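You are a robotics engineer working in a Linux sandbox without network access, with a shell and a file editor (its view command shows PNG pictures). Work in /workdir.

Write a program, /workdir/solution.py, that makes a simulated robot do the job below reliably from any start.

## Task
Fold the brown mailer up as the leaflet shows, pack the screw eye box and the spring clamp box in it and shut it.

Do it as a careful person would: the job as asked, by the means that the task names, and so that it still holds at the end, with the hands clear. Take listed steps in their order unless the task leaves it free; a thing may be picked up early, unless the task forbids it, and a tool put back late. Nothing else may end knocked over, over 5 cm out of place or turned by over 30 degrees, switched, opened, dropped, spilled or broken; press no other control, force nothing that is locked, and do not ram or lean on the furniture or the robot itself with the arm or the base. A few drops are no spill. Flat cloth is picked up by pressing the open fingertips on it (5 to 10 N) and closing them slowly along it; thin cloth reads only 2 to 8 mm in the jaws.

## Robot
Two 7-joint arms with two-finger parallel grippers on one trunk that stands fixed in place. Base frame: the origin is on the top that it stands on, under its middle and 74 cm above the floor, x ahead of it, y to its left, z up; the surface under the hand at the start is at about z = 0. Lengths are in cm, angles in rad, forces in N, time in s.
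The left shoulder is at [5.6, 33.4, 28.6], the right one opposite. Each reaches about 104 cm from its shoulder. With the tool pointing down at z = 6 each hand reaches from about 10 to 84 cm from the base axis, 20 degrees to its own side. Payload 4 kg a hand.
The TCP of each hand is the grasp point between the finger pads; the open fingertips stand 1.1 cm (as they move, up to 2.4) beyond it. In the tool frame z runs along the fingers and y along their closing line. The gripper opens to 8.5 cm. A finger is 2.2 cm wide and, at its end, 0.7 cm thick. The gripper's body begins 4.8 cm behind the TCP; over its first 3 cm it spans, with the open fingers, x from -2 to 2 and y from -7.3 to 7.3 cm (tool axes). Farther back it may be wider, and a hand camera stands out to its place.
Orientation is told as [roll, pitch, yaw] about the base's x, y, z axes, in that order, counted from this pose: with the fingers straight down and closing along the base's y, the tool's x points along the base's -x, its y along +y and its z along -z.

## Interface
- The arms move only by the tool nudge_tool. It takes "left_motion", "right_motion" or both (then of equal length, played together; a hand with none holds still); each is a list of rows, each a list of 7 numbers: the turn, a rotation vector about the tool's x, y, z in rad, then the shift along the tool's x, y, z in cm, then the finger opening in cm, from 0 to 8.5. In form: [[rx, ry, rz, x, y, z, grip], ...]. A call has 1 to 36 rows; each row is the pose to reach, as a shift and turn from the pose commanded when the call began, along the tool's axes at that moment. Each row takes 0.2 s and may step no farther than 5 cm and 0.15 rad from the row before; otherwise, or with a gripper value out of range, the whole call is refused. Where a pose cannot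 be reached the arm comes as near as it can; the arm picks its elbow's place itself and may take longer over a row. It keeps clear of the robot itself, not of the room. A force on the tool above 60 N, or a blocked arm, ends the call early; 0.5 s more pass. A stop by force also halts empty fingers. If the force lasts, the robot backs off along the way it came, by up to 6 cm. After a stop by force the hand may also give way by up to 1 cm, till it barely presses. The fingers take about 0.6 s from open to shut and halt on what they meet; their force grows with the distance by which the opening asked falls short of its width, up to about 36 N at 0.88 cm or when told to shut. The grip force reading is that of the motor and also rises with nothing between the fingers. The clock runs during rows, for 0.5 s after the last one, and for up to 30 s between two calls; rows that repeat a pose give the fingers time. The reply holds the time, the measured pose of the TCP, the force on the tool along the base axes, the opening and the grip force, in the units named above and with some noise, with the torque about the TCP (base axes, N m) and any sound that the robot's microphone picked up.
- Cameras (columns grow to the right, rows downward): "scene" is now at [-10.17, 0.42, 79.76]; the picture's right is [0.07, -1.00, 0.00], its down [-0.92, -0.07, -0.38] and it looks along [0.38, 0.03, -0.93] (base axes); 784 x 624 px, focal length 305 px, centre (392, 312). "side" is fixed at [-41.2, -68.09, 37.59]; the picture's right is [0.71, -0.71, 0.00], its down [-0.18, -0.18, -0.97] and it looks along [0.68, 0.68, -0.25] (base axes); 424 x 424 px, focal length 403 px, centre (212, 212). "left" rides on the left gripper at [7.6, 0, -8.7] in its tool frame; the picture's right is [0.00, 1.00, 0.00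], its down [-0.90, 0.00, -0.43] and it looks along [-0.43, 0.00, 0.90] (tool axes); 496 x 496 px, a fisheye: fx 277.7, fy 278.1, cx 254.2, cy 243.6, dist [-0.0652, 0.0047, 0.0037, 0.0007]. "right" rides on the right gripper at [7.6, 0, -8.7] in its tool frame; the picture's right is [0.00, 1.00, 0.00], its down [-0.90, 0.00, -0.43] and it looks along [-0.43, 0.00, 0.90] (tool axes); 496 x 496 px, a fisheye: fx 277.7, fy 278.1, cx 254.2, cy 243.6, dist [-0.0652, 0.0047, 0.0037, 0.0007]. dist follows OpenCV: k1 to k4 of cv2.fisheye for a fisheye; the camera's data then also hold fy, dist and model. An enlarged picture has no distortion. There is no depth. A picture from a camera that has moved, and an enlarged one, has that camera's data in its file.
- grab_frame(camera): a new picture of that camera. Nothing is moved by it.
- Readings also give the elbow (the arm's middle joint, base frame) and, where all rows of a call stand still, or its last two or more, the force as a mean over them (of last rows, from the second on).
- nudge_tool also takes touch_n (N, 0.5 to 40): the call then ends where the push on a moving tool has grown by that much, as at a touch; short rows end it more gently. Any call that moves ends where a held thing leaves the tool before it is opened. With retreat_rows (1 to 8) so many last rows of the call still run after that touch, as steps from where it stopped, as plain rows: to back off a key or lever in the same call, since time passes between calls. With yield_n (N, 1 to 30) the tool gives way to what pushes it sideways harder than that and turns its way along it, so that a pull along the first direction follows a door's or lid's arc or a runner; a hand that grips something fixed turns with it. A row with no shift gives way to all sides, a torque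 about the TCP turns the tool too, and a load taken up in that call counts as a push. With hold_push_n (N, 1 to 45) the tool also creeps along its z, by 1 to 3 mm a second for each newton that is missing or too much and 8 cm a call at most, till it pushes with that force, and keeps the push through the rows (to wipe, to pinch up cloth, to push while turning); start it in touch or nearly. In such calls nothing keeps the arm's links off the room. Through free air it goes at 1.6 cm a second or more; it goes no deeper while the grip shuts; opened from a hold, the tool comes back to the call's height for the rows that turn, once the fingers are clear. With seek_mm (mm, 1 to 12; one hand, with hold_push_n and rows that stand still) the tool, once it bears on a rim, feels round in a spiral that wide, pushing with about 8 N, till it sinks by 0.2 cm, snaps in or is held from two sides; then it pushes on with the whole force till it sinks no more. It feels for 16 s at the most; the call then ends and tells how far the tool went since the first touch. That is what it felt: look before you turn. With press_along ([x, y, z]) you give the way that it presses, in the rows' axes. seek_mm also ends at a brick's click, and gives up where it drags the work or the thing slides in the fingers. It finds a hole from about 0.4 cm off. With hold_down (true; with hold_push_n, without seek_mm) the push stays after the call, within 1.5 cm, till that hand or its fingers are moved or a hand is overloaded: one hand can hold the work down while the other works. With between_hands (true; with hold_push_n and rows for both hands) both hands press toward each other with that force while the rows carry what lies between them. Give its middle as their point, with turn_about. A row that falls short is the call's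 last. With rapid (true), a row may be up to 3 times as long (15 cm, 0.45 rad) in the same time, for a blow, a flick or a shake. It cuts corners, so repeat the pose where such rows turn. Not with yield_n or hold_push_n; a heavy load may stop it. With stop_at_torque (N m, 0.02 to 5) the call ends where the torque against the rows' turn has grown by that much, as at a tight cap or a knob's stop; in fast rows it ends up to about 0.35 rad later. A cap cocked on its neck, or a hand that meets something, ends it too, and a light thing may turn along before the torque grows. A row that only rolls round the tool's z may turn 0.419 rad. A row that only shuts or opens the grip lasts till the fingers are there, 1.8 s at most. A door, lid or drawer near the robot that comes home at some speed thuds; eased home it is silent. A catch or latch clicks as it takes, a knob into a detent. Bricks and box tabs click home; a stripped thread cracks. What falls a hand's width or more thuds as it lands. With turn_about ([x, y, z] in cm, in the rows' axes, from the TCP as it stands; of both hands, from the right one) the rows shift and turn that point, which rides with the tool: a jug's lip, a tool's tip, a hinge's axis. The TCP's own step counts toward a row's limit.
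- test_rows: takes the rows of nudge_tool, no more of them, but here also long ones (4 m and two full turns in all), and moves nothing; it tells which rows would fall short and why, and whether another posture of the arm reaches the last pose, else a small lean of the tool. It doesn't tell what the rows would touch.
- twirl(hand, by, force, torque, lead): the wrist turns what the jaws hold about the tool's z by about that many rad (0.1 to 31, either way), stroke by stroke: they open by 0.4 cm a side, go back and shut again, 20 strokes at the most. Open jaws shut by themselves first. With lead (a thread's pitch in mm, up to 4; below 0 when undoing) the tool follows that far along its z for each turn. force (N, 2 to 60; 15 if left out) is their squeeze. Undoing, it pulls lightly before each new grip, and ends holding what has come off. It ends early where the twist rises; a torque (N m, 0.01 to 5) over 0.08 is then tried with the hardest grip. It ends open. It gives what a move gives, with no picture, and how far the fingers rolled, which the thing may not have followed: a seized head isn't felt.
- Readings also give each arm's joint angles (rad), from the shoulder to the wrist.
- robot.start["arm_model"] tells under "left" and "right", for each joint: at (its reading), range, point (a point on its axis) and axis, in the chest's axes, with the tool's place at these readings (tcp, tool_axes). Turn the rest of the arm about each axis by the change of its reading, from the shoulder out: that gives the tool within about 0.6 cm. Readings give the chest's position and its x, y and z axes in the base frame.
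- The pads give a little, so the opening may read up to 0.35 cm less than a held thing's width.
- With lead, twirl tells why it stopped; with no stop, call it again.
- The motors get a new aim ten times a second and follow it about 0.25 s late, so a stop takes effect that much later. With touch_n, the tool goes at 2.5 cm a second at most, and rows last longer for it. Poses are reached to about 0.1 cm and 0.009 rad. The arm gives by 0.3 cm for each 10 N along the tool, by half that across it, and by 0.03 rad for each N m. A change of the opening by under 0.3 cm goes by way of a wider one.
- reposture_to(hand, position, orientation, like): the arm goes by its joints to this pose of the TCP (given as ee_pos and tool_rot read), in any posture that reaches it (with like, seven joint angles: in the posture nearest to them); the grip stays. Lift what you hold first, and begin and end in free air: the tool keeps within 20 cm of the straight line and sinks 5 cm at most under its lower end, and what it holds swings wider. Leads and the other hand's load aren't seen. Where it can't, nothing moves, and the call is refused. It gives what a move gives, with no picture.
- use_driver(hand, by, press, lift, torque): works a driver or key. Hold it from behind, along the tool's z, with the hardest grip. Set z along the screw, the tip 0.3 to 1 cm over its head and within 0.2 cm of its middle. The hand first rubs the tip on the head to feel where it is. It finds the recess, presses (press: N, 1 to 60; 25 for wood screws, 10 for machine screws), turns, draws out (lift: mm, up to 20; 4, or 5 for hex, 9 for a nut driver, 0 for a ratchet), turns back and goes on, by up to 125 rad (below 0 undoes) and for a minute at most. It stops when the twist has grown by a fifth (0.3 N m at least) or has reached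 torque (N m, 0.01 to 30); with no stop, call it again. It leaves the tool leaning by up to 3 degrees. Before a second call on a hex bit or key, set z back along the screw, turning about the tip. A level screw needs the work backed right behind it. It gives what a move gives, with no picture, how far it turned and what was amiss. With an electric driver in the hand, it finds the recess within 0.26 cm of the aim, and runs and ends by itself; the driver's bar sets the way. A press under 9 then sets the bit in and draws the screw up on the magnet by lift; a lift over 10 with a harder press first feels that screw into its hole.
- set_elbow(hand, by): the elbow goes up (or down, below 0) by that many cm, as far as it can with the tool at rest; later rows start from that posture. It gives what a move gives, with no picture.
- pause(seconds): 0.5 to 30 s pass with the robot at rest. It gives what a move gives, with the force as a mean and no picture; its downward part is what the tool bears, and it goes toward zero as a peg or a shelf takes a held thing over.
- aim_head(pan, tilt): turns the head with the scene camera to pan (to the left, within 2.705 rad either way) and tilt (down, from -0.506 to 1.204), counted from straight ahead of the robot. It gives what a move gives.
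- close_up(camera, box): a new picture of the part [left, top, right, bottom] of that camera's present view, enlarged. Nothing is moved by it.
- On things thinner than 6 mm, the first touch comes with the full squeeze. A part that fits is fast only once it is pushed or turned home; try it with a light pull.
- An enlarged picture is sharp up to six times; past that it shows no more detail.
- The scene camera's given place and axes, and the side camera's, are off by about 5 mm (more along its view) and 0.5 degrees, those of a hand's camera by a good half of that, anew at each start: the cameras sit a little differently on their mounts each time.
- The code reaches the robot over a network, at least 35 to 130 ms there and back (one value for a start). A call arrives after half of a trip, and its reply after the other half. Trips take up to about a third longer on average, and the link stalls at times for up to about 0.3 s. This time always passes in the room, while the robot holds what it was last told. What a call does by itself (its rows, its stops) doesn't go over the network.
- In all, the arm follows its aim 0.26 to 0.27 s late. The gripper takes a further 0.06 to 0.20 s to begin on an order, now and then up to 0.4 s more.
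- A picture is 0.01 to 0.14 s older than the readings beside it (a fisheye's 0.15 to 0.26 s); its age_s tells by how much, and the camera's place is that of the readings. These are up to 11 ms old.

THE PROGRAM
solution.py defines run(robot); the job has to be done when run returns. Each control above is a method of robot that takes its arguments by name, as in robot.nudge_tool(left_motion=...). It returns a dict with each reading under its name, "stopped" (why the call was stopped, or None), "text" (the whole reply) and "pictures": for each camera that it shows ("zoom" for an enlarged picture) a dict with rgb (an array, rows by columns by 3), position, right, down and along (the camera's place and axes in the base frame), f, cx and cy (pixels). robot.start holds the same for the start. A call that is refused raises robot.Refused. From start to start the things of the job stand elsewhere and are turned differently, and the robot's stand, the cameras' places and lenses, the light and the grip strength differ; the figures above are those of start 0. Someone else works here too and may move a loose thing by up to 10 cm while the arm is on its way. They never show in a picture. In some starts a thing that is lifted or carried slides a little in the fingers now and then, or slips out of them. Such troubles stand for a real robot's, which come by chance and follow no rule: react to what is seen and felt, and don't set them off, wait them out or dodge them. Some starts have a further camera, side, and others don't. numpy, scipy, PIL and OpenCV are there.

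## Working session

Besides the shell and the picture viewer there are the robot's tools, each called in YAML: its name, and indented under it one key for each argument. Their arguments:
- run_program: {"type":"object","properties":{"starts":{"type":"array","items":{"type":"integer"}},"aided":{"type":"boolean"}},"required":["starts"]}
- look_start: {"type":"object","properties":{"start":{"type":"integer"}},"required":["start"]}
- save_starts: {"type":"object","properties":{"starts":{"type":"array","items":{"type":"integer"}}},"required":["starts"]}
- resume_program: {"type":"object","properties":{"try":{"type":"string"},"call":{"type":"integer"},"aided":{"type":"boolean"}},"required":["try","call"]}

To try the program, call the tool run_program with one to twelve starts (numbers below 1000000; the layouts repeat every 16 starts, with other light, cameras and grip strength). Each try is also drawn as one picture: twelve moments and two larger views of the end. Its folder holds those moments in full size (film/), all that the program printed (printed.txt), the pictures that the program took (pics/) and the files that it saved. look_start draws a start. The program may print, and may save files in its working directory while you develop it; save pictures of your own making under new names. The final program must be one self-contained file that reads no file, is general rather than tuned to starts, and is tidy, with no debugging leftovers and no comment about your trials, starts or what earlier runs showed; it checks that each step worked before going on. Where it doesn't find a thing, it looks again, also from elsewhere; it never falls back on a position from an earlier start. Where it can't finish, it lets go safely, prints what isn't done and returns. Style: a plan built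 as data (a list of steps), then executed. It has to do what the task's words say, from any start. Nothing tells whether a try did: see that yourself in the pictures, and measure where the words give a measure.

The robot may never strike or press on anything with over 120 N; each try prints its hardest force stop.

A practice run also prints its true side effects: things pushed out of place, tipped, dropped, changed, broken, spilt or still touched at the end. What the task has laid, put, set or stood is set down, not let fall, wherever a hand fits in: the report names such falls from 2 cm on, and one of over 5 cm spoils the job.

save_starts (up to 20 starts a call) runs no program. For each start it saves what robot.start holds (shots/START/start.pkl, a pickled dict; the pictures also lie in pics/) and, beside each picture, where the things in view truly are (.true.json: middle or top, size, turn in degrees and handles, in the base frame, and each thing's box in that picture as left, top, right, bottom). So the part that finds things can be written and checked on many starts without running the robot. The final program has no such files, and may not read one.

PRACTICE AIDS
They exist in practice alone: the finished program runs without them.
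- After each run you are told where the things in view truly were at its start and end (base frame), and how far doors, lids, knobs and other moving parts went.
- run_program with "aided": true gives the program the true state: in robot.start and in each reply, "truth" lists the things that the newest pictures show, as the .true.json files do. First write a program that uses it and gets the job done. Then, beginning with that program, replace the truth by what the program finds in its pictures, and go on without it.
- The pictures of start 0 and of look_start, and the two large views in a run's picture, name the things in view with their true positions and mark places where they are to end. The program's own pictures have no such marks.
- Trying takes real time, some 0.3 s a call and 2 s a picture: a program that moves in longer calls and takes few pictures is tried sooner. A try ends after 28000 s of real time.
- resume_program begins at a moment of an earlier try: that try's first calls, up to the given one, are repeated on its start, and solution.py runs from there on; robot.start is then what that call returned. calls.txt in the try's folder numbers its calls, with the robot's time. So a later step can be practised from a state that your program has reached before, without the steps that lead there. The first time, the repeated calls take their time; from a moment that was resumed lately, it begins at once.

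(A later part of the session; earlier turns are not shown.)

```bash
cd /workdir; ./sm 069; tail -22 runs/069_start67/log.txt | cut -c1-250; cat dev.py
```

```text
== runs/069_start64
TROUBLE 116 raise the front wall reach an arm stopped short (out of reach)
   unseen 127 spring clamp box (np.int64(9), 9, 0)
   unseen 130 spring clamp box (np.int64(9), 9, 0)
   unseen 134 spring clamp box (np.int64(0), 0, 0)
END 524 896.4 69 BW=91 FW=89 LBE=90 LFE=90 LIW=97 LLW=89 LOW=90 LWT=82 L=91 RBE=90 RFE=90 RIW=97 RLW=89 ROW=90 RWT=82 TF=88
== runs/069_start67
TROUBLE 365 pack the spring clamp box feel the spring clamp box is not between the fingers
END 481 754.1 42 BW=91 FW=90 LBE=90 LFE=90 LIW=96 LLW=88 LOW=90 LWT=83 L=80 RBE=90 RFE=90 RIW=95 RLW=88 ROW=90 RWT=84 TF=98
== runs/069_start68
END 518 861.4 43 BW=91 FW=89 LBE=90 LFE=90 LIW=98 LLW=89 LOW=90 LWT=82 L=91 RBE=90 RFE=90 RIW=97 RLW=89 ROW=90 RWT=82 TF=88
== runs/069_start69
   ! 45 stopped in row 3 (right hand): the arm was blocked; the commanded pose is now the measured one
TROUBLE 45 raise the front wall press an arm stopped short (stopped in row 3 (right hand): the arm was blocked; the commanded pose is now the measured one)
TROUBLE 405 tuck in the flap and shut the lid press a hand found nothing to press on
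TROUBLE 428 tuck in the flap and shut the lid press a hand found nothing to press on
END 463 783.6 54 BW=91 FW=89 LBE=90 LFE=90 LIW=98 LLW=89 LOW=90 LWT=81 L=91 RBE=90 RFE=90 RIW=97 RLW=89 ROW=90 RWT=83 TF=88
== runs/069_start70
END 392 625.4 29 BW=91 FW=89 LBE=90 LFE=90 LIW=99 LLW=89 LOW=90 LWT=81 L=91 RBE=90 RFE=90 RIW=99 RLW=89 ROW=90 RWT=80 TF=88
== runs/069_start73
END 435 766.0 32 BW=91 FW=89 LBE=90 LFE=90 LIW=98 LLW=89 LOW=90 LWT=81 L=91 RBE=90 RFE=90 RIW=95 RLW=89 ROW=90 RWT=84 TF=88
== runs/069_start74
END 434 738.7 31 BW=91 FW=89 LBE=90 LFE=90 LIW=96 LLW=89 LOW=90 LWT=83 L=91 RBE=90 RFE=90 RIW=97 RLW=89 ROW=90 RWT=82 TF=88
== runs/069_start76
   MOVED 320 leaflet [0.  0.2 0. ]
END 421 722.8 34 BW=91 FW=89 LBE=90 LFE=90 LIW=97 LLW=89 LOW=90 LWT=82 L=91 RBE=90 RFE=90 RIW=96 RLW=89 ROW=90 RWT=83 TF=88
== runs/069_start77
   unseen 24 screw eye box (np.int64(17), 19, 0)
END 370 618.2 32 BW=91 FW=89 LBE=90 LFE=90 LIW=96 LLW=89 LOW=90 LWT=83 L=91 RBE=90 RFE=90 RIW=97 RLW=89 ROW=90 RWT=83 TF=88
== runs/069_start79
END 445 760.6 34 BW=91 FW=89 LBE=90 LFE=90 LIW=93 LLW=89 LOW=90 LWT=86 L=91 RBE=90 RFE=90 RIW=97 RLW=89 ROW=90 RWT=82 TF=88
#444 t706 wait  err[-0.   0.5  3.3]  
#445 t708 move  L[ 3.2  4.5 10.9] F[1 1 0] g0.0 err[-0.   0.5  3.3] L=59 
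#448 t708 see_folded    368/390,0.00
#448 t708 finish tuck in the wings   
   ! 450 right hand out of reach, approached as far as the arm can: row 1
#451 t714 reach  L[  3.  -12.9  14.1] F[ 0  0 -1] g0.0 R[-0.7  8.2  9. ] F[0 0 0] g8.5   
#454 t714 look  err[-0.  -0.1 -0.1]  199/222,0.00
#455 t716 move  R[-0.4  6.7  3.2] F[-1  0  0] g8.5   
#456 t721 move  L[ 2.4 -6.   6.3] F[ 0 -3  0] g0.0 err[-0.1 -0.2 -2.1] L=47 TF=100 
#456 t721 meet_flap  L[ 2.4 -6.   6.3] F[ 0 -3  0] g0.0 err[-0.1 -0.2 -2.1]  
#461 t727 press  L[ 2.5 -5.9  5.6] F[-1 -5 16] g0.0 err[-0.1 -0.2 -2.1]  
#462 t730 move  R[-3.3  2.2 10.7] F[0 0 1] g0.0 err[-0.1 -0.2 -2.1]  
#463 t732 move  R[-3.5  0.2  7.9] F[-1  2  6] g0.0 err[-0.2 -0.2 -2.1] L=70 TF=108 
#464 t734 move  L[ 1.9 -8.7 11.3] F[-1 -1  0] g0.0 err[-0.1 -0.6 -4.1] TF=102 
#465 t735 move  R[-3.4 -0.3  6.8] F[-1  3  8] g0.0 err[-0.1 -0.6 -4.1] L=80 TF=98 
#472 t744 press  R[-3.4 -0.3  6.7] F[ 0  1 13] g0.0 err[-0.2 -0.5 -4.1]  
#473 t746 wait  err[-0.2 -0.5 -4.1]  
#474 t747 move  R[-3.6 -0.3 10.8] F[0 0 1] g0.0 err[-0.2 -0.5 -4.1]  
   seen/true L 90/80
#477 t747 see_folded    308/341,0.00
#477 t747 finish tuck in the flap and shut the lid   
END 481 754.1 42 BW=91 FW=90 LBE=90 LFE=90 LIW=96 LLW=88 LOW=90 LWT=83 L=80 RBE=90 RFE=90 RIW=95 RLW=88 ROW=90 RWT=84 TF=98


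# ======== dev layer
import pickle, traceback, time, sys
np.set_printoptions(precision=2, suppress=True, linewidth=200)
def LOG(*a):
    with open("log.txt", "a") as f: print(*a, file=f)
class Spy:
    def __init__(s, robot):
        s.r, s.start, s.Refused, s.n, s.T, s.clock = robot, robot.start, robot.Refused, 0, {}, 0
        s.note(robot.start)
    def note(s, rep):
        s.clock = rep.get("clock", s.clock)
        for t in rep.get("truth") or ():
            k = t["name"].replace("brown mailer ", ""); s.T[k] = t
            if "mailer" not in t["name"] and k not in BOXES and "centre" in t:
                c = s.__dict__.setdefault("C", {}).setdefault(k, t["centre"])
                if norm(np.subtract(c, t["centre"])) > 0.15: LOG("   MOVED", s.n, k, np.subtract(t["centre"], c)); s.C[k] = t["centre"]
    def __getattr__(s, name):
        def call(**kw):
            try: rep = getattr(s.r, name)(**kw)
            except s.Refused as e: LOG("   REFUSED", s.n, name, e); raise
            s.n += 1; s.note(rep)
            if name in ("nudge_tool", "reposture_to", "set_elbow"):
                for l in rep["text"].split("\n"):
                    if not l.startswith(("clock", "left_", "right_", "chest", "head pan", "left joints", "right joints", "stops so far", "touch", "hardest press")): LOG("   !", s.n, l[:200])
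                with open("q.txt", "a") as f:
                    for h in HANDS: print(int(h == "left"), *rep[h + "_ee_pos"], *rep[h + "_tool_rot"], *rep[h + "_joint angles"], *rep[h + "_elbow"], s.n, file=f)
            return rep
        return call
    def pose(s, name):
        t = s.T.get("brown mailer" if name == MAILER else name)
        return vec(*t["centre"][:2], t.get("yaw", 0)) if t else np.full(3, np.nan)
    def angles(s):
        return " ".join("".join(w[0] for w in k.split()).upper() + f"={t['now']:.0f}" for k, t in sorted(s.T.items()) if abs(t.get("now", 0) - s.__dict__.setdefault("A", {}).get(k, 0)) > 2.5 and not s.A.update({k: t["now"]}))
def spy_on(action):
    plain = getattr(Worker, action)
    def wrapped(w, paths, *a, **kw):
        r = w.robot
        try: return plain(w, paths, *a, **kw)
        except Trouble as e:
            if not hasattr(e, "told"):
                e.told = 1; LOG("TROUBLE", r.n, w.tasks[0].name if w.tasks else "", action, e); w.troubles = getattr(w, "troubles", 0) + 1
                if w.troubles > MAX_TROUBLES: raise KeyboardInterrupt
            raise
        finally:
            f = kw.get("frame") or kw.get("name") or MAILER; true = r.pose(f); P = true if true[0] == true[0] else w.poses[f]; o = []
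            for h in paths or ():
                m = w.arms.measured(h, w.arms.aim[h].grip)
                o.append(f"{h[0].upper()}{to_local(P, m.tip).round(1)} F{(w.arms.force(h) @ rz(P[2])).round().astype(int)} g{w.arms.width(h):.1f}" + (f" gf{w.arms.reply[h + '_gripper_force']:.0f}" if h in w.holds else ""))
            d = w.poses[f] - true; d = np.r_[((d * [1, 1, 0]) @ rz(P[2]))[:2], wrap(d[2]) if f == MAILER else wrap(2 * d[2]) / 2].round(1)
            if action not in ("feel", "leave", "park", "find_edge") or sys.exc_info()[0]: LOG(f"#{r.n} t{r.clock:.0f} {action}", kw["task"].name if action == "finish" else "", *o, f"err{d}" if action in ("look", "drag", "carry") or abs(d * [1, 1, .25]).max() > 0.45 else "", r.angles(), "%d/%d,%.2f" % w.gauge.quality if action in ("look", "see_folded", "set_down", "see_packed") else "")
            if action in ("finish", "take", "drag", "carry"):
                pickle.dump(dict(tasks=[t.name for t in w.tasks], folds=w.folds, poses=w.poses, errors=w.gauge.errors, spread=w.gauge.spread,
                                 holds={h: (x.name, tuple(x.grip), x.pose) for h, x in w.holds.items()}, room=(w.room.sides, w.room.walls, w.room.stand)), open(f"state{r.n}.pkl", "wb"))
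            if action == "finish" and kw["task"].rank >= LAST_RANK and (not w.tasks or w.tasks[0].rank > LAST_RANK) and LAST_RANK < 10: raise KeyboardInterrupt
    setattr(Worker, action, wrapped)
for _a in "look find_edge meet_flap reach park move press wait feel listen take leave finish carry drag set_down see_packed see_folded go_astride".split(): spy_on(_a)
def ABBR(c): return {"floor": "fl", "front": "FW", "back": "BW", "lid": "L", "flap": "TF"}.get(c) or "LR"[c[1] > 0] + {"front ear": "FE", "back ear": "BE", "wing": "LW", "outer": "OW", "top": "WT", "inner": "IW"}[c[0]]
_pictures, _sight = Worker.pictures, Worker.sight
def _p(w, cams=CAMERAS): w.k = getattr(w, "k", 0) + 1; return [p for p in _pictures(w) if p.camera in cams]
def _s(w, shape, pics):
    r = w.robot; T = {"".join(x[0] for x in k.split()).upper(): t["now"] for k, t in r.T.items() if "now" in t}
    pickle.dump(dict(k=getattr(w, "k", 0), name=shape.name, folds=shape.folds, last=w.poses.get(shape.name), true=r.pose(shape.name), T=T, errors=w.gauge.errors, spread=w.gauge.spread), open(f"look{r.n}{'' if shape.name == MAILER else shape.name[:2]}.pkl", "wb"))
    f = _sight(w, shape, pics)
    if not f: LOG("   unseen", r.n, shape.name, getattr(w.gauge, "quality", ""))
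    elif f[1].folds:
        bad = [f"{ABBR(c)} {a:.0f}/{T[ABBR(c)]:.0f}" for c, a in f[1].folds.items() if abs(a - T.get(ABBR(c), a)) > 9]
        if bad: LOG("   seen/true", *bad)
    return f
Worker.pictures, Worker.sight = _p, _s
if STATE:
    import base64
    S = pickle.loads(base64.b64decode(STATE))
    def _survey(w):
        r = w.room = w.arms.room = Room.__new__(Room); r.snags = []; r.cells = np.moveaxis(np.indices(r.SIZE, np.float32), 0, -1) + r.LOW.astype(np.float32)
        r.sides, r.walls, r.stand = S["room"]; r.find_stand = lambda b: None; r.map_out(None)
        w.tasks = [t for t in JOB if t.name in S["tasks"] or (t.rank > 8 and "shut the lid" in S["tasks"])]; w.folds, w.poses, w.gauge.errors, w.gauge.spread = S["folds"], S["poses"], S["errors"], S["spread"]
        w.holds = {h: Hold(n, Stance(*g), p) for h, (n, g, p) in S["holds"].items()}; w.card = Shape(MAILER, w.folds)
    def _resume(w): _survey(w); w.stand_clear(); w.take_stock()
    Worker.survey = _resume
_run = run
def run(robot):
    r = Spy(robot)
    try: _run(r)
    except KeyboardInterrupt: pass
    except Exception: LOG(traceback.format_exc()); print("CRASH")
    r.A = {}; LOG("END", r.n, r.clock, round(time.process_time()), r.angles())
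```

View /workdir/runs/069_start67/film.png

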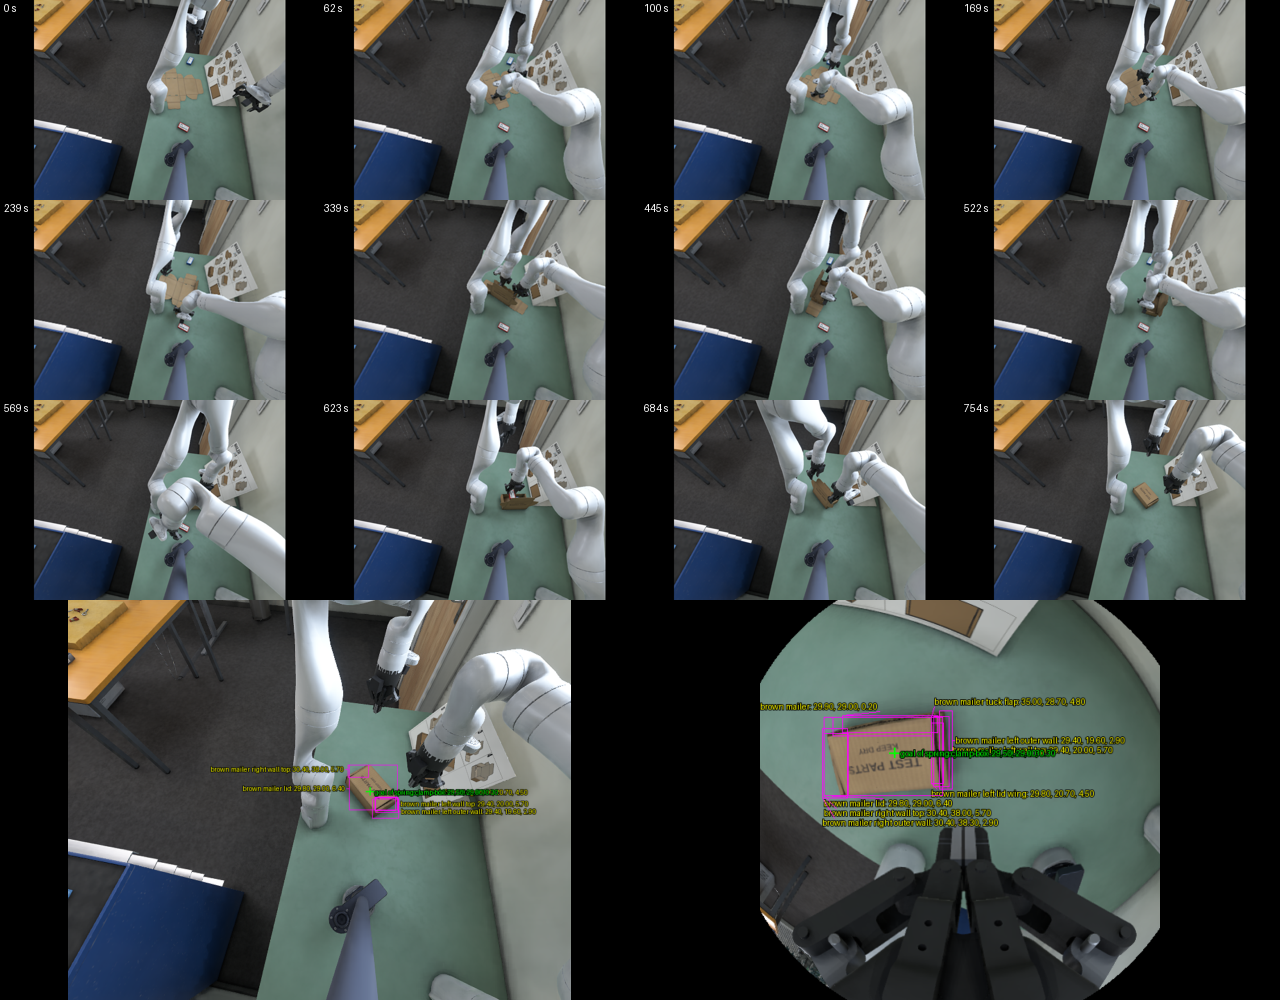

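```bash
cd /workdir && grep -n "" runs/069_start67/log.txt | sed -n '/finish roll in/,$p' | grep -B14 -A4 "set_down" | cut -c1-170 | head -60; for d in runs/069*; do echo $d; grep -E "set_down|see_packed" $d/log.txt | cut -c1-150; done
```

```text
144:#314 t528 press  L[-9.   0.6  6. ] F[-2  0 15] g0.0   
145:#315 t529 move  L[-8.8  0.8  9. ] F[1 0 1] g0.0   
146:#315 t529 listen    
147:#315 t529 finish roll in the left wall   
148:#319 t535 carry  err[-0.2  0.  -0.4]  
149:#320 t537 move  R[ 5.1 -6.8  9. ] F[1 1 0] g5.0 gf0   
150:#326 t552 reach  L[ 1.1 -0.   7. ] F[0 0 0] g7.3   
151:#329 t552 look  err[-0.2 -0.   0.4]  104/104,0.00
152:#331 t557 go_astride  L[ 1.1 -0.   0.5] F[0 0 0] g7.3   
153:#332 t558 move  L[1.1 0.  0.4] F[-1  0 -1] g4.6   
154:#333 t559 move  L[ 1.1 -0.1  4. ] F[ 0  1 -2] g4.6   
155:#333 t559 take  L[ 1.1 -0.1  4. ] F[ 0  1 -2] g4.6 gf21   
156:#339 t568 reach  L[-3.2 -3.4  8.8] F[ 0  1 -2] g4.6 gf21   
157:#342 t568 look  err[-0.  -0.1  0. ]  147/154,0.00
158:#349 t576 set_down  L[-2.4 -1.4  0.5] F[ 0  0 -1] g5.2   65/65,0.00
159:#350 t578 move  L[-2.6 -1.9  8.8] F[1 0 0] g5.2   
160:#353 t578 see_packed    62/62,0.00
161:#353 t578 finish pack the screw eye box   
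162:#358 t587 reach  R[ 1.5 -0.1  7. ] F[ 0 -1  0] g6.8   
--
165:#364 t592 move  R[-3.3 -8.4  0.4] F[0 0 0] g3.2 err[-4.7 -8.4  2.5]  
166:#365 t594 move  R[-3.4 -8.4  4. ] F[1 0 0] g3.2 err[-4.7 -8.4  2.5]  
167:TROUBLE 365 pack the spring clamp box feel the spring clamp box is not between the fingers
168:#365 t594 feel  R[11.3 18.2  4. ] F[1 0 0] g3.2   
169:#365 t594 take  R[-3.4 -8.4  4. ] F[1 0 0] g3.2 err[-4.7 -8.4  2.5]  
170:#373 t608 reach  R[1.2 0.1 6.7] F[0 0 0] g6.8   
171:#376 t608 look  err[-0.1 -0.2 -0.1]  115/123,0.00
172:#378 t613 go_astride  R[ 1.4 -0.3  0.3] F[1 1 0] g6.8   
173:#379 t614 move  R[ 1.4 -0.   0.3] F[0 0 1] g4.2   
174:#380 t615 move  R[1.5 0.  3.9] F[ 0  1 -1] g4.2   
175:#380 t615 take  R[1.5 0.  3.9] F[ 0  1 -1] g4.2 gf21   
176:#383 t622 reach  R[ 3.1 -3.9  8.9] F[ 0 -1  0] g4.2 gf20   
177:#386 t622 look  err[ 0.  -0.2 -0.6]  225/301,0.02
178:   ! 392 stopped in row 12 (right hand): the force on the tool changed by as much as was asked; the commanded pose now lies on the row's line, as far along as the too
179:#393 t630 set_down  R[ 3.7 -2.1  1.5] F[1 0 4] g4.9   42/50,0.00
180:#394 t631 move  R[ 2.8 -1.7  8.5] F[0 1 1] g4.8   
181:#397 t631 see_packed    66/70,0.00
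182:#397 t631 finish pack the spring clamp box   
183:#401 t639 reach  R[-5.8 -7.   9. ] F[0 0 0] g7.5   
runs/069_start64
#28 t68 set_down  R[26.5 37.3  0.4] F[0 0 0] g6.2 err[ 0.1  0.5 -0.1]  18/20,0.00
#407 t722 set_down  R[-2.4 -1.5  0.8] F[2 1 0] g5.2   51/51,0.00
#411 t724 see_packed    58/58,0.00
#441 t762 set_down  R[ 2.6 -1.1  0.9] F[ 1  0 -1] g4.8 err[-0.7  0.2 -1. ]  46/48,0.00
#445 t764 see_packed    52/52,0.00
runs/069_start67
#349 t576 set_down  L[-2.4 -1.4  0.5] F[ 0  0 -1] g5.2   65/65,0.00
#353 t578 see_packed    62/62,0.00
#393 t630 set_down  R[ 3.7 -2.1  1.5] F[1 0 4] g4.9   42/50,0.00
#397 t631 see_packed    66/70,0.00
runs/069_start68
#28 t68 set_down  L[53.3 21.6  0.7] F[0 0 0] g6.7   53/53,0.00
#391 t668 set_down  L[-2.6 -1.5  1.1] F[0 0 0] g5.2   51/51,0.00
#395 t670 see_packed    58/58,0.00
#423 t708 set_down  L[ 2.7 -1.1  0.6] F[0 0 0] g4.8 err[-0.6  0.2 -0.8]  48/50,0.00
#427 t710 see_packed    72/84,0.00
runs/069_start69
#22 t55 set_down  R[-41.5  15.2  -0. ] F[-1 -1  6] g6.3   48/48,0.00
#306 t558 set_down  L[-2.5 -1.3  0.8] F[0 0 0] g5.2   65/65,0.00
#310 t559 see_packed    62/62,0.00
#335 t589 set_down  L[ 2.5 -1.   1.1] F[0 0 0] g4.8   44/44,0.00
#339 t591 see_packed    52/52,0.00
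runs/069_start70
#47 t79 set_down  R[ 34.  -32.3   0.6] F[0 0 0] g6.6   49/49,0.00
#277 t466 set_down  R[-2.4 -1.3  0.9] F[2 1 0] g5.2   49/49,0.00
#281 t468 see_packed    60/60,0.00
#309 t501 set_down  R[ 2.6 -1.2  0.7] F[ 0  1 -1] g4.8 err[-0.8 -0.  -0.9]  46/46,0.00
#313 t503 see_packed    56/68,0.00
runs/069_start73
#28 t66 set_down  R[ 48.8 -15.4   0.5] F[0 1 0] g6.7   53/53,0.00
#318 t588 set_down  R[-2.7 -1.   0.8] F[ 0 -1  0] g5.2   47/47,0.00
#322 t590 see_packed    60/60,0.00
#351 t640 set_down  R[ 2.8 -0.9  0.9] F[0 0 0] g4.8   32/34,0.00
#355 t642 see_packed    52/52,0.00
runs/069_start74
#30 t66 set_down  L[-49.3  17.7   0.1] F[0 0 1] g6.7   65/67,0.00
#52 t93 set_down  R[-32.4  20.7   0.4] F[-1  0  0] g6.2   52/52,0.00
#300 t530 set_down  L[-2.3 -1.1  0.6] F[ 0  0 -1] g5.3   65/65,0.00
#304 t532 see_packed    65/66,0.00
#332 t570 set_down  R[ 2.9 -1.4  0.8] F[0 0 0] g4.8 err[-0.4  0.4 -2.4]  38/40,0.00
#336 t572 see_packed    96/105,0.00
runs/069_start76
#28 t65 set_down  R[-34.6 -28.3   0.4] F[0 0 0] g6.2 err[ 0.  -0.5  0.3]  44/44,0.00
#299 t547 set_down  R[-2.4 -1.1  0.8] F[ 0 -1  0] g5.2   51/51,0.00
#303 t549 see_packed    68/69,0.00
#335 t589 set_down  R[ 2.6 -1.   0.7] F[0 0 0] g4.8 err[-0.5  0.3 -1.5]  38/40,0.00
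#339 t591 see_packed    61/61,0.00
runs/069_start77
#263 t468 set_down  R[-2.7 -1.4  0.7] F[0 0 1] g5.2   49/49,0.00
#267 t469 see_packed    54/54,0.00
#293 t500 set_down  R[ 3.  -1.   0.6] F[0 0 0] g4.8   45/46,0.00
#297 t502 see_packed    42/56,0.00
runs/069_start79
#31 t71 set_down  R[-21.1 -50.7   0.7] F[ 0  1 -1] g6.6   43/45,0.00
#58 t115 set_down  L[-27.1  -8.4   0.4] F[ 0 -1  0] g6.2   26/26,0.00
#323 t572 set_down  R[-2.5 -0.8  1. ] F[0 0 0] g5.2   49/51,0.00
#327 t574 see_packed    60/60,0.00
#354 t612 set_down  L[ 2.9 -1.7  1. ] F[0 0 1] g4.8   44/54,0.00
#358 t614 see_packed    80/98,0.00
```

```bash
cd /workdir && sed -n '/finish tuck in the wings/,$p' runs/069_start69/log.txt | cut -c1-170;  grep -B8 -A3 "TROUBLE 45" runs/069_start69/log.txt | cut -c1-200; grep -B5 -A22 "TROUBLE 116" runs/069_start64/log.txt | cut -c1-200
```

```text
#389 t674 finish tuck in the wings   
#391 t679 reach  L[  2.7 -12.8  14.5] F[ 0 -1  0] g0.0 R[-0.5  8.4  8.7] F[0 0 0] g8.5   
   seen/true LWT 90/81
#394 t679 look  err[ 0.1  0.1 -0.5]  189/203,0.00
#395 t681 move  R[-0.4  6.6  3.3] F[0 1 0] g8.5   
#396 t686 move  L[ 2.7 -6.2  6.1] F[ 0 -7  1] g0.0  L=52 TF=95 
#396 t686 meet_flap  L[ 2.7 -6.2  6.1] F[ 0 -7  1] g0.0   
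TROUBLE 405 tuck in the flap and shut the lid press a hand found nothing to press on
#405 t697 press  L[ 2.6 -6.8  1.4] F[-1 -7  7] g0.0 err[-0.1 -0.2 -2.5] FW=91 L=66 
   seen/true LWT 90/81
#414 t712 reach  L[  2.8 -12.5  14.2] F[ 0 -1  0] g0.0 R[-0.4  8.3  9.2] F[0 0 0] g8.5  L=37 TF=48 
   seen/true LWT 90/81 TF 14/48
#417 t712 look  err[-0.   0.1  0. ]  236/274,0.00
#418 t715 move  R[-0.6  6.8  2.9] F[1 1 1] g8.5  L=43 
#419 t721 move  L[ 2.7 -6.7  6. ] F[ 0 -6  1] g0.0 err[-0.  -0.4 -2. ] L=66 TF=96 
#419 t721 meet_flap  L[ 2.7 -6.7  6. ] F[ 0 -6  1] g0.0 err[-0.  -0.4 -2. ]  
TROUBLE 428 tuck in the flap and shut the lid press a hand found nothing to press on
#428 t732 press  L[ 2.8 -6.9  1.5] F[-1 -4  2] g0.0 err[-0.  -0.2 -2. ] L=70 TF=94 
   seen/true LWT 90/81
#437 t747 reach  L[  2.9 -12.6  13.6] F[-1 -1 -1] g0.0 R[-0.9  8.3  9.1] F[ 0  0 -1] g8.5  L=41 TF=53 
   seen/true LWT 90/81 TF 16/53
#440 t747 look  err[0.1 0.  0.4]  218/256,0.01
#441 t749 move  R[-0.4  6.7  3.1] F[1 1 1] g8.5   
#442 t755 move  L[ 2.4 -6.1  6.2] F[ 0 -3  1] g0.0  L=61 TF=106 
#442 t755 meet_flap  L[ 2.4 -6.1  6.2] F[ 0 -3  1] g0.0   
#445 t759 press  L[ 2.4 -6.   5.6] F[-2 -5 17] g0.0   
#446 t762 move  R[-3.4  2.  10.5] F[0 1 2] g0.0   
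#447 t764 move  R[-3.4 -0.   7.6] F[-3  2  6] g0.0  L=73 
#448 t766 move  L[ 2.  -8.9 11.2] F[1 0 0] g0.0 err[-0.  -0.5 -3.6] TF=102 
#449 t767 move  R[-3.3 -0.4  6.4] F[1 1 2] g0.0 err[-0.  -0.5 -3.6] L=83 TF=96 
#454 t773 press  R[-3.3 -0.5  5.6] F[-1  1 11] g0.0 err[-0.1 -0.5 -3.6] L=91 TF=88 
#455 t775 wait  err[-0.1 -0.5 -3.6]  
#456 t776 move  R[-3.5 -0.3 10.8] F[ 1 -1  0] g0.0 err[-0.  -0.5 -3.6]  
   seen/true LWT 90/81
#459 t776 see_folded    348/355,0.00
#459 t776 finish tuck in the flap and shut the lid   
END 463 783.6 54 BW=91 FW=89 LBE=90 LFE=90 LIW=98 LLW=89 LOW=90 LWT=81 L=91 RBE=90 RFE=90 RIW=97 RLW=89 ROW=90 RWT=83 TF=88
#14 t46 take  R[-1.4 -0.   3.9] F[0 1 0] g4.2 gf19   
#15 t48 reach  R[-40.9  14.7   4.2] F[0 1 0] g4.2 gf18   
#22 t55 set_down  R[-41.5  15.2  -0. ] F[-1 -1  6] g6.3   48/48,0.00
#23 t56 move  R[-41.3  15.3   5.5] F[1 0 0] g6.2   
#32 t70 reach  R[-2.2  2.5  4. ] F[1 0 1] g6.5 L[  2.3 -10.5   4.2] F[0 1 0] g3.5   
#35 t70 look  err[-0.2  0.2  0.1]  287/336,0.02
#36 t72 move  R[-2.1  3.3  1.6] F[1 0 0] g6.5 L[ 2.3 -9.8  0.8] F[0 0 0] g3.5   
   ! 45 stopped in row 3 (right hand): the arm was blocked; the commanded pose is now the measured one
TROUBLE 45 raise the front wall press an arm stopped short (stopped in row 3 (right hand): the arm was blocked; the commanded pose is now the measured one)
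#45 t86 press  R[-1.9  2.7  0.7] F[-3  1  5] g6.5 err[-0.5  0.4  0.1]  
   ! 46 stopped in row 1 (right hand): the held thing left the tool; the commanded pose is now the measured one
#56 t119 reach  R[-2.2  2.9  3.8] F[0 0 0] g6.5 L[ 2.4 -9.7  3.9] F[0 1 0] g3.5   
#97 t177 reach  L[-14.4  -2.1   4. ] F[1 0 1] g4.0 R[-7.2 18.3  4. ] F[-1  0 -1] g4.0   
#100 t182 press  L[-14.   -1.9   0.5] F[0 0 6] g4.0 R[-7.3 18.1  0.5] F[0 0 6] g4.0   
#110 t201 reach  L[-3.8 -6.1  4.1] F[ 0 -1  0] g4.0 R[-7.4 13.8  4.1] F[0 0 0] g4.0   
#111 t203 press  L[-3.6 -5.9  0.5] F[0 0 5] g4.0 R[-7.4 14.   0.5] F[-2 -1  7] g4.0   
   ! 116 left hand out of reach, approached as far as the arm can: row 9 (row 9: the arm would meet the other arm; short by 2.2 cm and 0.017 rad)
TROUBLE 116 raise the front wall reach an arm stopped short (out of reach)
#116 t210 reach  L[ 5.6 11.7 21.4] F[0 0 0] g4.0 R[-4.2 13.6  3.9] F[0 0 1] g4.0   
#116 t210 drag  err[-0.1 -0.1 -0.1]  
   ! 117 left hand out of reach, approached as far as the arm can: row 4 (row 4: the arm would meet the other arm; short by 1.1 cm and 0.0 rad)
   ! 118 right hand out of reach, approached as far as the arm can: row 1 (row 1: the arm would meet the other arm; short by 0.4 cm and 0.0 rad)
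   ! 119 left hand out of reach, approached as far as the arm can: row 4 (row 4: the arm would meet the other arm; short by 0.5 cm and 0.0 rad)
   ! 120 right hand out of reach, approached as far as the arm can: row 1 (row 1: the arm would meet the other arm; short by 0.6 cm and 0.0 rad)
   unseen 127 spring clamp box (np.int64(9), 9, 0)
   unseen 130 spring clamp box (np.int64(9), 9, 0)
   unseen 134 spring clamp box (np.int64(0), 0, 0)
   ! 151 right hand out of reach, approached as far as the arm can: row 1
#151 t277 reach  L[-10.6   2.    4. ] F[0 0 0] g4.0 R[13.7 -2.   3.7] F[ 0 -1  0] g4.0   
#155 t283 press  L[-10.7   2.    0.5] F[1 1 7] g4.1 R[13.8 -2.2  0.5] F[-1  0  6] g4.0   
#159 t286 drag  err[-0.  -0.  -0.5]  
   ! 163 right hand out of reach, approached as far as the arm can: row 1
#166 t301 reach  R[1.7 2.9 4. ] F[0 0 0] g6.6 L[-2.6 -9.9  4.1] F[1 0 0] g3.5   
#169 t301 look  err[-0.  -0.  -0.5]  411/418,0.00
#170 t302 move  R[1.8 3.  1.5] F[0 0 0] g6.6 L[ -2.7 -10.    0.9] F[ 1  0 -1] g3.5   
#173 t307 press  R[1.8 2.5 0.5] F[ 0  6 35] g6.7   
#174 t309 press  L[-2.7 -9.8  0.2] F[1 0 3] g3.5   
#175 t310 press  L[-2.7 -9.   0.2] F[  1 -13   5] g3.7   
#176 t313 move  L[-2.5 -7.5  4. ] F[ -1 -11   4] g3.6  FW=44 
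#177 t317 move  L[-5.5 -4.5  4.1] F[ 1 -6  1] g3.6  FW=79 
```

```bash
cd /workdir && cat src/b_vision.py src/c_arm.py
```

```text
# ---------------------------------------------------------------- seeing

CAMERAS = ("scene", "left", "right")


class Picture:
    def __init__(self, camera, data):
        self.camera, self.data = camera, data
        self.position = np.array(data["position"], float)
        self.axes = np.array([data["right"], data["down"], data["along"]], float)
        rgb = cv2.GaussianBlur(np.asarray(data["rgb"], np.float32), (0, 0), 1.0) + 6
        self.light = rgb.mean(2)
        self.tint = np.log(rgb[..., [0, 2]] / rgb[..., [1]])
        green = (self.tint.sum(2) < -0.2) & (self.tint[..., 0] < -0.05) & (self.light > 50)
        table_tint, table_light = (-0.2, -0.11), 70
        if green.sum() > 500:
            table_tint, table_light = np.median(self.tint[green], 0), np.median(self.light[green])
        red, blue = np.moveaxis(self.tint - table_tint, 2, 0)
        self.masks = {
            "table": (abs(red + blue) < 0.12) & (abs(red - blue) < 0.27) & (red < 0.16) & (self.light > 0.42 * table_light),
            MAILER: (red - blue > 0.3) & (red > 0.2) & (red < 0.7) & (red + blue < 0.36) & (self.light > 30),
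            "screw eye box": (blue > 0.38) & (blue - red > 0.42) & (self.light > 25),
            "spring clamp box": (red > 0.62) & (red + blue > 0.62) & (self.light > 25),
        }

    def project(self, points, error=np.zeros(6)):
        """Pixels of points, for a camera that sits off by this shift and turn along its own axes."""
        data = self.data
        seen = ((points - self.position) @ self.axes.T - error[:3]) @ turn(error[3:])
        flat = seen[..., :2] / np.maximum(seen[..., 2:], 1e-3)
        if data.get("model") == "fisheye":
            angle = np.arctan(norm(flat))
            flat = unit(flat) * (angle * np.polyval([*data["dist"][::-1], 1], angle ** 2))[..., None]
        return np.clip(flat * [data["f"], data.get("fy", data["f"])] + [data["cx"], data["cy"]], -9000, 9000)

    def on_plane(self, pixel, z):
        data = self.data
        flat = (pixel - vec(data["cx"], data["cy"])) / data["f"]
        if data.get("model") == "fisheye":
            angles = np.linspace(0, 1.5, 100)
            radii = angles * np.polyval([*data["dist"][::-1], 1], angles ** 2)
            flat = unit(flat) * np.tan(np.interp(norm(flat), radii, angles))
        ray = vec(*flat, 1) @ self.axes
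        return self.position + ray * (z - self.position[2]) / min(ray[2], -1e-3)

    def gain(self, name):
        """A gain where the thing's colour shows and a loss where the table does."""
        return self.masks[name] - 2.0 * self.masks["table"]

    def silhouette(self, outlines, pose, error, zoom=1):
        drawn = np.zeros(np.multiply(self.light.shape, zoom), np.uint8)
        for outline in outlines:
            cv2.fillPoly(drawn, [np.rint(self.project(to_world(pose, outline), error) * zoom).astype(np.int32)], 1)
        return drawn

    def scale(self, points):
        return self.data["f"] / norm(points - self.position)


def sample(image, pixels, order=0):
    return ndimage.map_coordinates(image.astype(np.float32), [pixels[..., 1], pixels[..., 0]], order=order)


def pose_grid(xs, ys, yaws):
    return np.stack(np.meshgrid(xs, ys, yaws, indexing="ij"), -1).reshape(-1, 3).astype(float)


class Gauge:
    """Finds poses in pictures, and learns from them how the cameras sit on their mounts."""

    def __init__(self):
        self.errors = np.zeros((3, 6))
        self.spread = np.diag(np.square([0.5, 0.5, 1, 0.5, 0.5, 0.5] + [0.3, 0.3, 0.5, 0.3, 0.3, 0.3] * 2))

    def error(self, picture):
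        return self.errors[CAMERAS.index(picture.camera)]

    def search(self, pictures, shape, around, reach, swing):
        """The pose near this one at which the shape covers most of its colour and least of the table."""
        step, turn_step = reach / 7, max(swing / 24, 5)
        for _ in range(3):
            points = (shape.edge + (0.2 + step / 2) * shape.inward)[::max(1, len(shape.edge) // 130)]
            shifts = np.arange(-reach, reach + 1e-6, step)
            poses = around + pose_grid(shifts, shifts, np.arange(-swing, swing + 1e-6, turn_step))
            world = to_world(poses, points)
            around = poses[sum(sample(p.gain(shape.name), p.project(world, self.error(p))).sum(1) for p in pictures).argmax()]
            reach, swing, step, turn_step = 2 * step, 2 * turn_step, step / 2.5, turn_step / 2.5
        return around

    def edges(self, picture, error, shape, pose, reach):
        """Outline points that meet the table in the picture: index, outward normal and pixel found."""
        def project(points):
            return picture.project(to_world(pose, points), error)

        pixels = project(shape.edge)
        normal = unit(project(shape.edge + 0.1 * shape.tangent) - pixels)[:, ::-1] * [1, -1]
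        normal *= np.sign(dot(normal, pixels - project(shape.edge + 0.1 * shape.inward)))[:, None]
        scale = picture.scale(to_world(pose, shape.edge))[:, None]
        drawn = picture.silhouette(shape.outlines, pose, error, zoom=3)
        keep = (pixels > 4).all(1) & (pixels < np.subtract(picture.light.shape[::-1], 5)).all(1)
        for gap in (0.6, 0.3 * scale, 0.6 * scale, scale):
            keep &= sample(drawn, (pixels + normal * gap) * 3) == 0
        pixels, normal, scale = pixels[keep], normal[keep], scale[keep]
        blur = np.maximum(2.5, 0.25 * scale)
        count = int(4 * reach * np.median(scale / blur)) + 5 if keep.any() else 5
        rays = pixels[:, None] + (np.arange(-count, count + 1) * blur / 4)[..., None] * normal[:, None]
        tint = np.stack([sample(picture.tint[..., i], rays, 1) for i in (0, 1)], -1)
        ground = picture.masks["table"] | (picture.masks[MAILER] & (shape.name in BOXES))
        meets = sample(picture.masks[shape.name], rays)[:, :-8] * sample(ground, rays)[:, 8:]
        change = meets * norm(tint[:, 2:-6] - tint[:, 6:-2])
        weight = change ** 2 * (abs(np.arange(change.shape[1]) - change.argmax(1)[:, None]) <= 3)
        found = weight.sum(1) > 0
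        seen = (weight[..., None] * rays[:, 4:-4]).sum(1)[found] / weight.sum(1)[found, None]
        return np.flatnonzero(keep)[found], (normal / scale)[found], seen

    def fit(self, pictures, shape, guess):
        """Fits the outline. Gives the pose and the bent shape, or None where the pictures do not bear them out."""
        creases = CREASES if shape.name == MAILER and shape.folds else []
        angles = [shape.folds.get(crease, 0) for crease in creases]
        prior = np.r_[self.errors.ravel(), guess, angles]
        trust = np.diag(np.r_[np.zeros(18), 1, 1, 0.1, np.where(np.isin(angles, (0, 90)), 0.3, 0.015)])
        trust[:18, :18] = np.linalg.inv(self.spread + np.eye(18) * 0.2 ** 2 * (shape.name in BOXES))
        slots = [slice(6 * CAMERAS.index(p.camera), 6 * CAMERAS.index(p.camera) + 6) for p in pictures]
        state = prior.copy()
        for reach in (2.2, 1.6, 1.0, 0.6, 0.5)[not creases:]:
            found = [self.edges(p, state[slot], shape, state[18:21], reach) for p, slot in zip(pictures, slots)]
            swings = np.reshape([shape.bent({crease: angle + 1}).edge - shape.edge for crease, angle in zip(creases, angles)],
                                (-1, *shape.edge.shape))

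            def misses(x):
                points = to_world(x[18:21], shape.edge + np.tensordot(x[21:] - angles, swings, 1))
                return np.concatenate([dot(p.project(points[index], x[slot]) - seen, normal)
                                       for p, slot, (index, normal, seen) in zip(pictures, slots, found)])

            slopes = (np.array([misses(state + 0.01 * e) for e in np.eye(len(state))]) - misses(state)).T / 0.01
            for _ in range(4):
                miss = misses(state)
                weighted = slopes.T * 25 / (1 + (miss / (0.25 * reach)) ** 2) ** 2
                total = trust + weighted @ slopes
                state = state - np.linalg.solve(total, trust @ (state - prior) + weighted @ miss)
            angles = state[21:]
            shape = shape.bent(dict(zip(creases, angles)))
        pose, bare = state[18:21], 0
        for picture, slot in zip(pictures, slots):
            inset = max(0.5, 3 / picture.scale(pose * [1, 1, 0]))
            inside = picture.project(to_world(pose, shape.edge + inset * shape.inward), state[slot])
            core = cv2.erode(picture.silhouette(shape.outlines, pose, state[slot]), np.ones((5, 5)))
            bare = max(bare, sample(core * picture.masks["table"], inside).mean())
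        pixel_sizes = np.concatenate([norm(normal) for _, normal, _ in found])
        hits = (abs(miss) < np.maximum(0.15, 0.8 * pixel_sizes)).sum()
        self.quality = hits, len(miss), bare
        if hits < max(18, (0.5 + 3.5 * bare) * len(miss)):
            return None
        if shape.name == MAILER:
            self.errors = state[:18].reshape(3, 6)
            self.spread = np.linalg.inv(total)[:18, :18] + np.eye(18) * 0.01 ** 2
        return pose, shape

    def swing(self, pictures, shape, pose, creases):
        """Turns these creases, one by one, to where the shape covers clearly more card and less table."""
        def area(bent):
            return sum(gain[p.silhouette(bent.outlines[::2], pose, self.error(p)) > 0].sum() for p, gain in zip(pictures, gains))

        gains = [p.gain(MAILER) / p.scale(pose * [1, 1, 0]) ** 2 for p in pictures]
        for crease in creases:
            options = [(shape.bent({crease: shape.folds.get(crease, 0) + by}), by) for by in range(-96, 97, 12)]
            shape = max(options, key=lambda option: area(option[0]) - 0.1 * abs(option[1]) - 4 * bool(option[1]))[0]
        return shape

    def find(self, pictures, shape, room, area):
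        """Looks for the shape wherever a patch of its colour, of about this area in cm2, lies on the table."""
        patches = []
        for picture in pictures:
            mask = cv2.morphologyEx(picture.masks[shape.name].astype(np.uint8), cv2.MORPH_CLOSE, np.ones((5, 5)))
            _, _, stats, middles = cv2.connectedComponentsWithStats(mask)
            for size, middle in zip(stats[1:, cv2.CC_STAT_AREA], middles[1:]):
                place = picture.on_plane(middle, 0.5)
                share = size / picture.scale(place) ** 2 / area
                if 0.1 < share < 4 and room.inset(place) > -2:
                    patches.append((size, *place[:2]))
        for _, x, y in sorted(patches, reverse=True)[:4]:
            guess = self.search(pictures, shape, vec(x, y, 0), 0.55 * area ** 0.5, 180)
            found = self.fit(pictures, shape, guess)
            if found:
                return found
        return None


def to_segment(points, a, b):
    t = np.clip((points - a) @ (b - a) / dot(b - a, b - a), 0, 1)
    return norm(points - a - t[..., None] * (b - a))


# The robot's own fixed parts, as capsules: two arm bases and the camera pole with its foot.
MOUNTS = [(vec(6, y, z0), vec(6, y, z1), r) for y in (33, -33) for z0, z1, r in ((0, 20, 5.2), (26, 29, 8))] + [
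    (vec(0, 0, 0), vec(0, 0, 5), 5.6), (vec(-8, 0, 9), vec(4.5, 0, 9), 3.8), (vec(0, 0, 10), vec(-17, 0, 78), 2),
    (vec(-14, -5, 80), vec(-14, 5, 80), 9)]


class Room:
    """The table, the walls by it and the leaflet stand, from the scene camera's picture."""
    LOW, SIZE = vec(-40, -100, 0), (150, 200, 85)
    TABLE_HEIGHT = 74
    STAND_WIDTH, STAND_DEPTH, STAND_HEIGHT, STAND_SLOPE = 42, 20, 27, 64
    ELBOW_PLAY = 0.12  # The elbows stray, so a wall's margin grows with the height.

    def __init__(self, picture, robot_balls):
        self.cells = np.moveaxis(np.indices(self.SIZE, np.float32), 0, -1) + self.LOW.astype(np.float32)
        self.ground = ground = self.cells[:, :, 0]
        pixels, rays = picture.project(ground), ground - picture.position
        light = sample(picture.light, pixels)
        self.green = ndimage.binary_opening(sample(picture.masks["table"], pixels) > 0, np.ones((3, 3)))
        self.seen = light > 0
        for middle, radius in robot_balls + [(p, r) for a, b, r in MOUNTS[:-1] for p in np.linspace(a, b, 14)]:
            sight = middle - picture.position
            self.seen &= norm(np.cross(unit(rays), sight)) > radius + 0.02 * norm(sight)
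        labels, count = ndimage.label(ndimage.binary_dilation(self.green, iterations=8))
        self.green &= labels == 1 + np.argmax(ndimage.sum(self.green, labels, range(1, count + 1)))
        middle, size, angle = cv2.minAreaRect(ground[self.green, :2].astype(np.float32))
        self.sides = [(n, n @ vec(*middle, 0) + size[i % 2] / 2) for i, n in enumerate(rz(angle + 90 * np.arange(4))[..., 0])]
        bright = light > 0.75 * np.median(light[self.green & self.seen])
        strips = [(self.seen & (abs(ground @ n - offset - 5) < 3) & (ground @ n - offset > -self.inset(ground) - 0.01), n, offset)
                  for n, offset in self.sides]
        floor = ground + rays * self.TABLE_HEIGHT / picture.position[2]
        self.walls, floor_in_view = [], np.ones_like(bright)
        for strip, normal, offset in sorted(strips, key=lambda side: -bright[side[0]].sum()):
            if bright[strip & floor_in_view].sum() > max(30, (strip & floor_in_view).sum() / 2):
                self.walls.append((normal, offset))
                floor_in_view &= floor @ normal < offset - 10
        self.stand = self.field = None
        self.snags = []

    def inset(self, points):
        """How far points lie inside the table's edge."""
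        return np.min([offset - points @ normal for normal, offset in self.sides], 0)

    def wall_gap(self, point):
        return min((offset - point @ normal for normal, offset in self.walls), default=99)

    def find_stand(self, blank):
        """The stand is the large thing on the table that is not the blank; its foot faces the blank."""
        other = (self.seen & ~self.green & (self.inset(self.ground) > 1)).astype(np.uint8)
        for outline in blank:
            corners = np.round(outline - self.LOW)[:, 1::-1].astype(np.int32)
            cv2.fillPoly(other, [corners], 0)
            cv2.polylines(other, [corners], True, 0, 2)
        other = ndimage.binary_opening(other, np.ones((3, 3)))
        other &= ndimage.binary_dilation(ndimage.binary_opening(other, np.ones((8, 8))), iterations=3)
        border = self.ground[other & ndimage.binary_dilation(self.green, iterations=2)]
        if other.sum() < 150 or len(border) < 20:
            return
        feet = []
        for yaw in range(360):
            across, depth = (border @ rz(yaw))[:, :2].T
            front = np.percentile(depth, 3)
            if front > (blank[0][0] @ rz(yaw))[1]:
                feet.append((across[depth < front + 1.5], front, yaw))
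        foot, front, yaw = max(feet, key=lambda option: len(option[0]) * np.ptp(option[0]))
        across, depth = (self.ground[self.green] @ rz(yaw))[:, :2].T
        beside = across[abs(depth - front - 4) < 1]
        low = beside[beside < foot.min()].max(initial=min(foot.min(), foot.max() - self.STAND_WIDTH))
        high = beside[beside > foot.max()].min(initial=max(foot.max(), foot.min() + self.STAND_WIDTH))
        self.stand = vec(*(rz(yaw) @ vec((low + high) / 2, front - 0.5, 0))[:2], yaw), (high - low) / 2

    def map_out(self, blank):
        self.find_stand(blank)
        gaps = [to_segment(self.cells, a, b) - r for a, b, r in MOUNTS]
        gaps += [offset - 1 - self.cells @ (normal + self.ELBOW_PLAY * UP) for normal, offset in self.walls]
        if self.stand:
            u, v, z = np.moveaxis(to_local(self.stand[0], self.cells), -1, 0)
            side = abs(u) - self.stand[1]
            profile = np.max([z * cos(self.STAND_SLOPE) - v * sin(self.STAND_SLOPE), -v,
                              z - self.STAND_HEIGHT, v - self.STAND_DEPTH], 0)
            gaps.append(np.where((side > 0) & (profile > 0), np.hypot(side, profile), np.maximum(side, profile)))
        self.field = np.min(gaps, 0).astype(np.float32)
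        self.flat_field = np.min([np.full(self.SIZE[:2], 50)] + [gap[..., 0] for gap in gaps[len(MOUNTS):]], 0)

    def gap(self, points, card=False):
        """The distance to the nearest obstacle. Card that lies flat slides under the robot's mounts."""
        i, j, k = np.moveaxis(np.clip(np.rint(points - self.LOW).astype(int), 0, np.subtract(self.SIZE, 1)), -1, 0)
        return np.where(k < 2, self.flat_field[i, j], self.field[i, j, k]) if card else self.field[i, j, k]


# ---------------------------------------------------------------- the arms

HANDS = ("left", "right")
OTHER = {"left": "right", "right": "left"}
SHOULDER = {"left": vec(6, 33, 28.6), "right": vec(6, -33, 28.6)}
UPPER_ARM, FOREARM, WRIST_TO_TCP = 42.1, 31.4, 31.0

# A hand's stance: the point between its fingertips, its tool axes and its opening.
Stance = namedtuple("Stance", "tip axes grip")


def finger_reach(grip):
    """How far the fingertips stand beyond the TCP."""
    return np.sqrt(5.75 ** 2 - (grip / 2 - 0.57) ** 2) - 3.32


def tool(camera, out=0, back=0):
    """Fingers down, the camera toward this heading, the wrist leaning toward +u and +v."""
    return rx(-back) @ ry(out) @ rz(camera) @ np.diag([1.0, -1, -1])


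def stance(tip, axes, grip=0):
    return Stance(np.array(tip, float), axes, float(grip))


def shifted(s, by=(0, 0, 0), draw=0, grip=None):
    return Stance(s.tip + by - draw * s.axes[:, 2], s.axes, s.grip if grip is None else grip)


def swung(s, rotation, about):
    return Stance(about + rotation @ (s.tip - about), rotation @ s.axes, s.grip)


def mirrored(s, side=-1):
    return Stance(s.tip * [side, 1, 1], s.axes * np.outer([side, 1, 1], [1, side, 1]), s.grip)


def placed(s, pose):
    """A stance in a thing's frame, seen from the robot, for one pose of the thing or for many."""
    return Stance(to_world(pose, s.tip[None])[..., 0, :], rz(pose[..., 2]) @ s.axes, s.grip)


def pose_of(grip, s):
    """The pose of a thing that a hand in this stance holds by this grip."""
    rotation = s.axes @ grip.axes.T
    return vec(*(s.tip - rotation @ grip.tip)[:2], heading(rotation[:, 0]))


def hand_balls(grip):
    """Balls round a hand: x, y in the tool's axes, height above the fingertips, radius."""
    finger = [(0, grip / 2 + 0.4, 1.2, 1.2), (0, grip / 2 + 0.6, 3.6, 1.4), (0, grip / 3 + 2.4, 6.4, 1.9),
              (0, grip / 7 + 4.6, 9.3, 1.8), (5, 2, 17.5, 2.9)]
    body = [(0, 0, 11, 3.6), (0, 0, 15, 4.1), (0, 0, 20, 4.8), (0, 0, 26.5, 5), (-3.7, 0, 12.5, 2.2), (8, 0, 12.2, 2.5)]
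    return np.array(finger + [(x, -y, h, r) for x, y, h, r in finger] + body)


class Posture:
    """An arm with its elbow up, for one stance of its hand or for many."""

    def __init__(self, hand, s, elbow=None):
        self.hand, self.stance, shoulder = hand, s, SHOULDER[hand]
        along = s.axes[..., 2]
        self.wrist = s.tip - along * (WRIST_TO_TCP + finger_reach(s.grip))
        span, line = norm(self.wrist - shoulder), unit(self.wrist - shoulder)
        across = unit(np.cross(UP, line))
        near = np.clip((span ** 2 + UPPER_ARM ** 2 - FOREARM ** 2) / (2 * span), 0, UPPER_ARM)[..., None]
        if elbow is None:
            elbow = shoulder + line * near + np.cross(line, across) * np.sqrt(UPPER_ARM ** 2 - near ** 2)
        forearm = unit(self.wrist - elbow)
        straight, aside, inward = dot(forearm, along), dot(across, along), dot(np.cross(across, forearm), along)
        flat = across - (forearm + along) * (aside / np.maximum(1 + straight, 0.05))[..., None]
        twist = np.arctan2(dot(flat, s.axes[..., 0]), -dot(flat, s.axes[..., 1]))
        roll = np.arctan2(np.clip(aside, -0.06, 0.06) - aside, abs(inward) + 0.08) * np.tanh(8 * inward + 1)
        bend = np.degrees(np.arccos(np.clip(straight, -1, 1)))
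        self.roll, self.bend = np.degrees(roll), bend * np.sign(8 * inward + 1)
        self.last_joint = wrap(np.degrees(twist - roll))
        self.slack = np.min([span - 24.6, 71.5 - span, (112 - bend) / 3, (168 - abs(self.last_joint)) / 7,
                             (150 - abs(heading(line))) / 7, norm((self.wrist - shoulder)[..., :2]) - 9], 0)
        self.elbow = elbow
        self.limbs = np.stack([s.tip - along * 19, s.tip - along * 26] + list(np.linspace(self.wrist, elbow, 5))
                              + list(np.linspace(elbow, shoulder, 5)[1:3]), -2)
        self.limb_radii = vec(4.6, 4.6, 5, 5.5, 5.8, 6.5, 7.8, 7.5, 7)

    def balls(self):
        hand = hand_balls(self.stance.grip)
        middles = self.stance.tip[..., None, :] + (hand[:, :3] * [1, 1, -1]) @ np.swapaxes(self.stance.axes, -1, -2)
        return np.concatenate([middles, self.limbs[..., 2:, :]], -2), np.r_[hand[:, 3], self.limb_radii[2:] + 0.4]

    def room_slack(self, room):
        """The least margin, in about cm, to the ends of the joints, to the room and to where the arm has snagged."""
        middles, radii = self.balls()
        snags = [norm(self.wrist - snag.wrist) / 3 - 0.8 for snag in room.snags if snag.hand == self.hand]
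        return np.min([self.slack, (room.gap(middles) - radii).min(-1) - 0.5, *snags], 0)


def ball_gap(a, a_radii, b, b_radii):
    return (norm(a[..., :, None, :] - b[..., None, :, :]) - a_radii[:, None] - b_radii).min((-1, -2))
```

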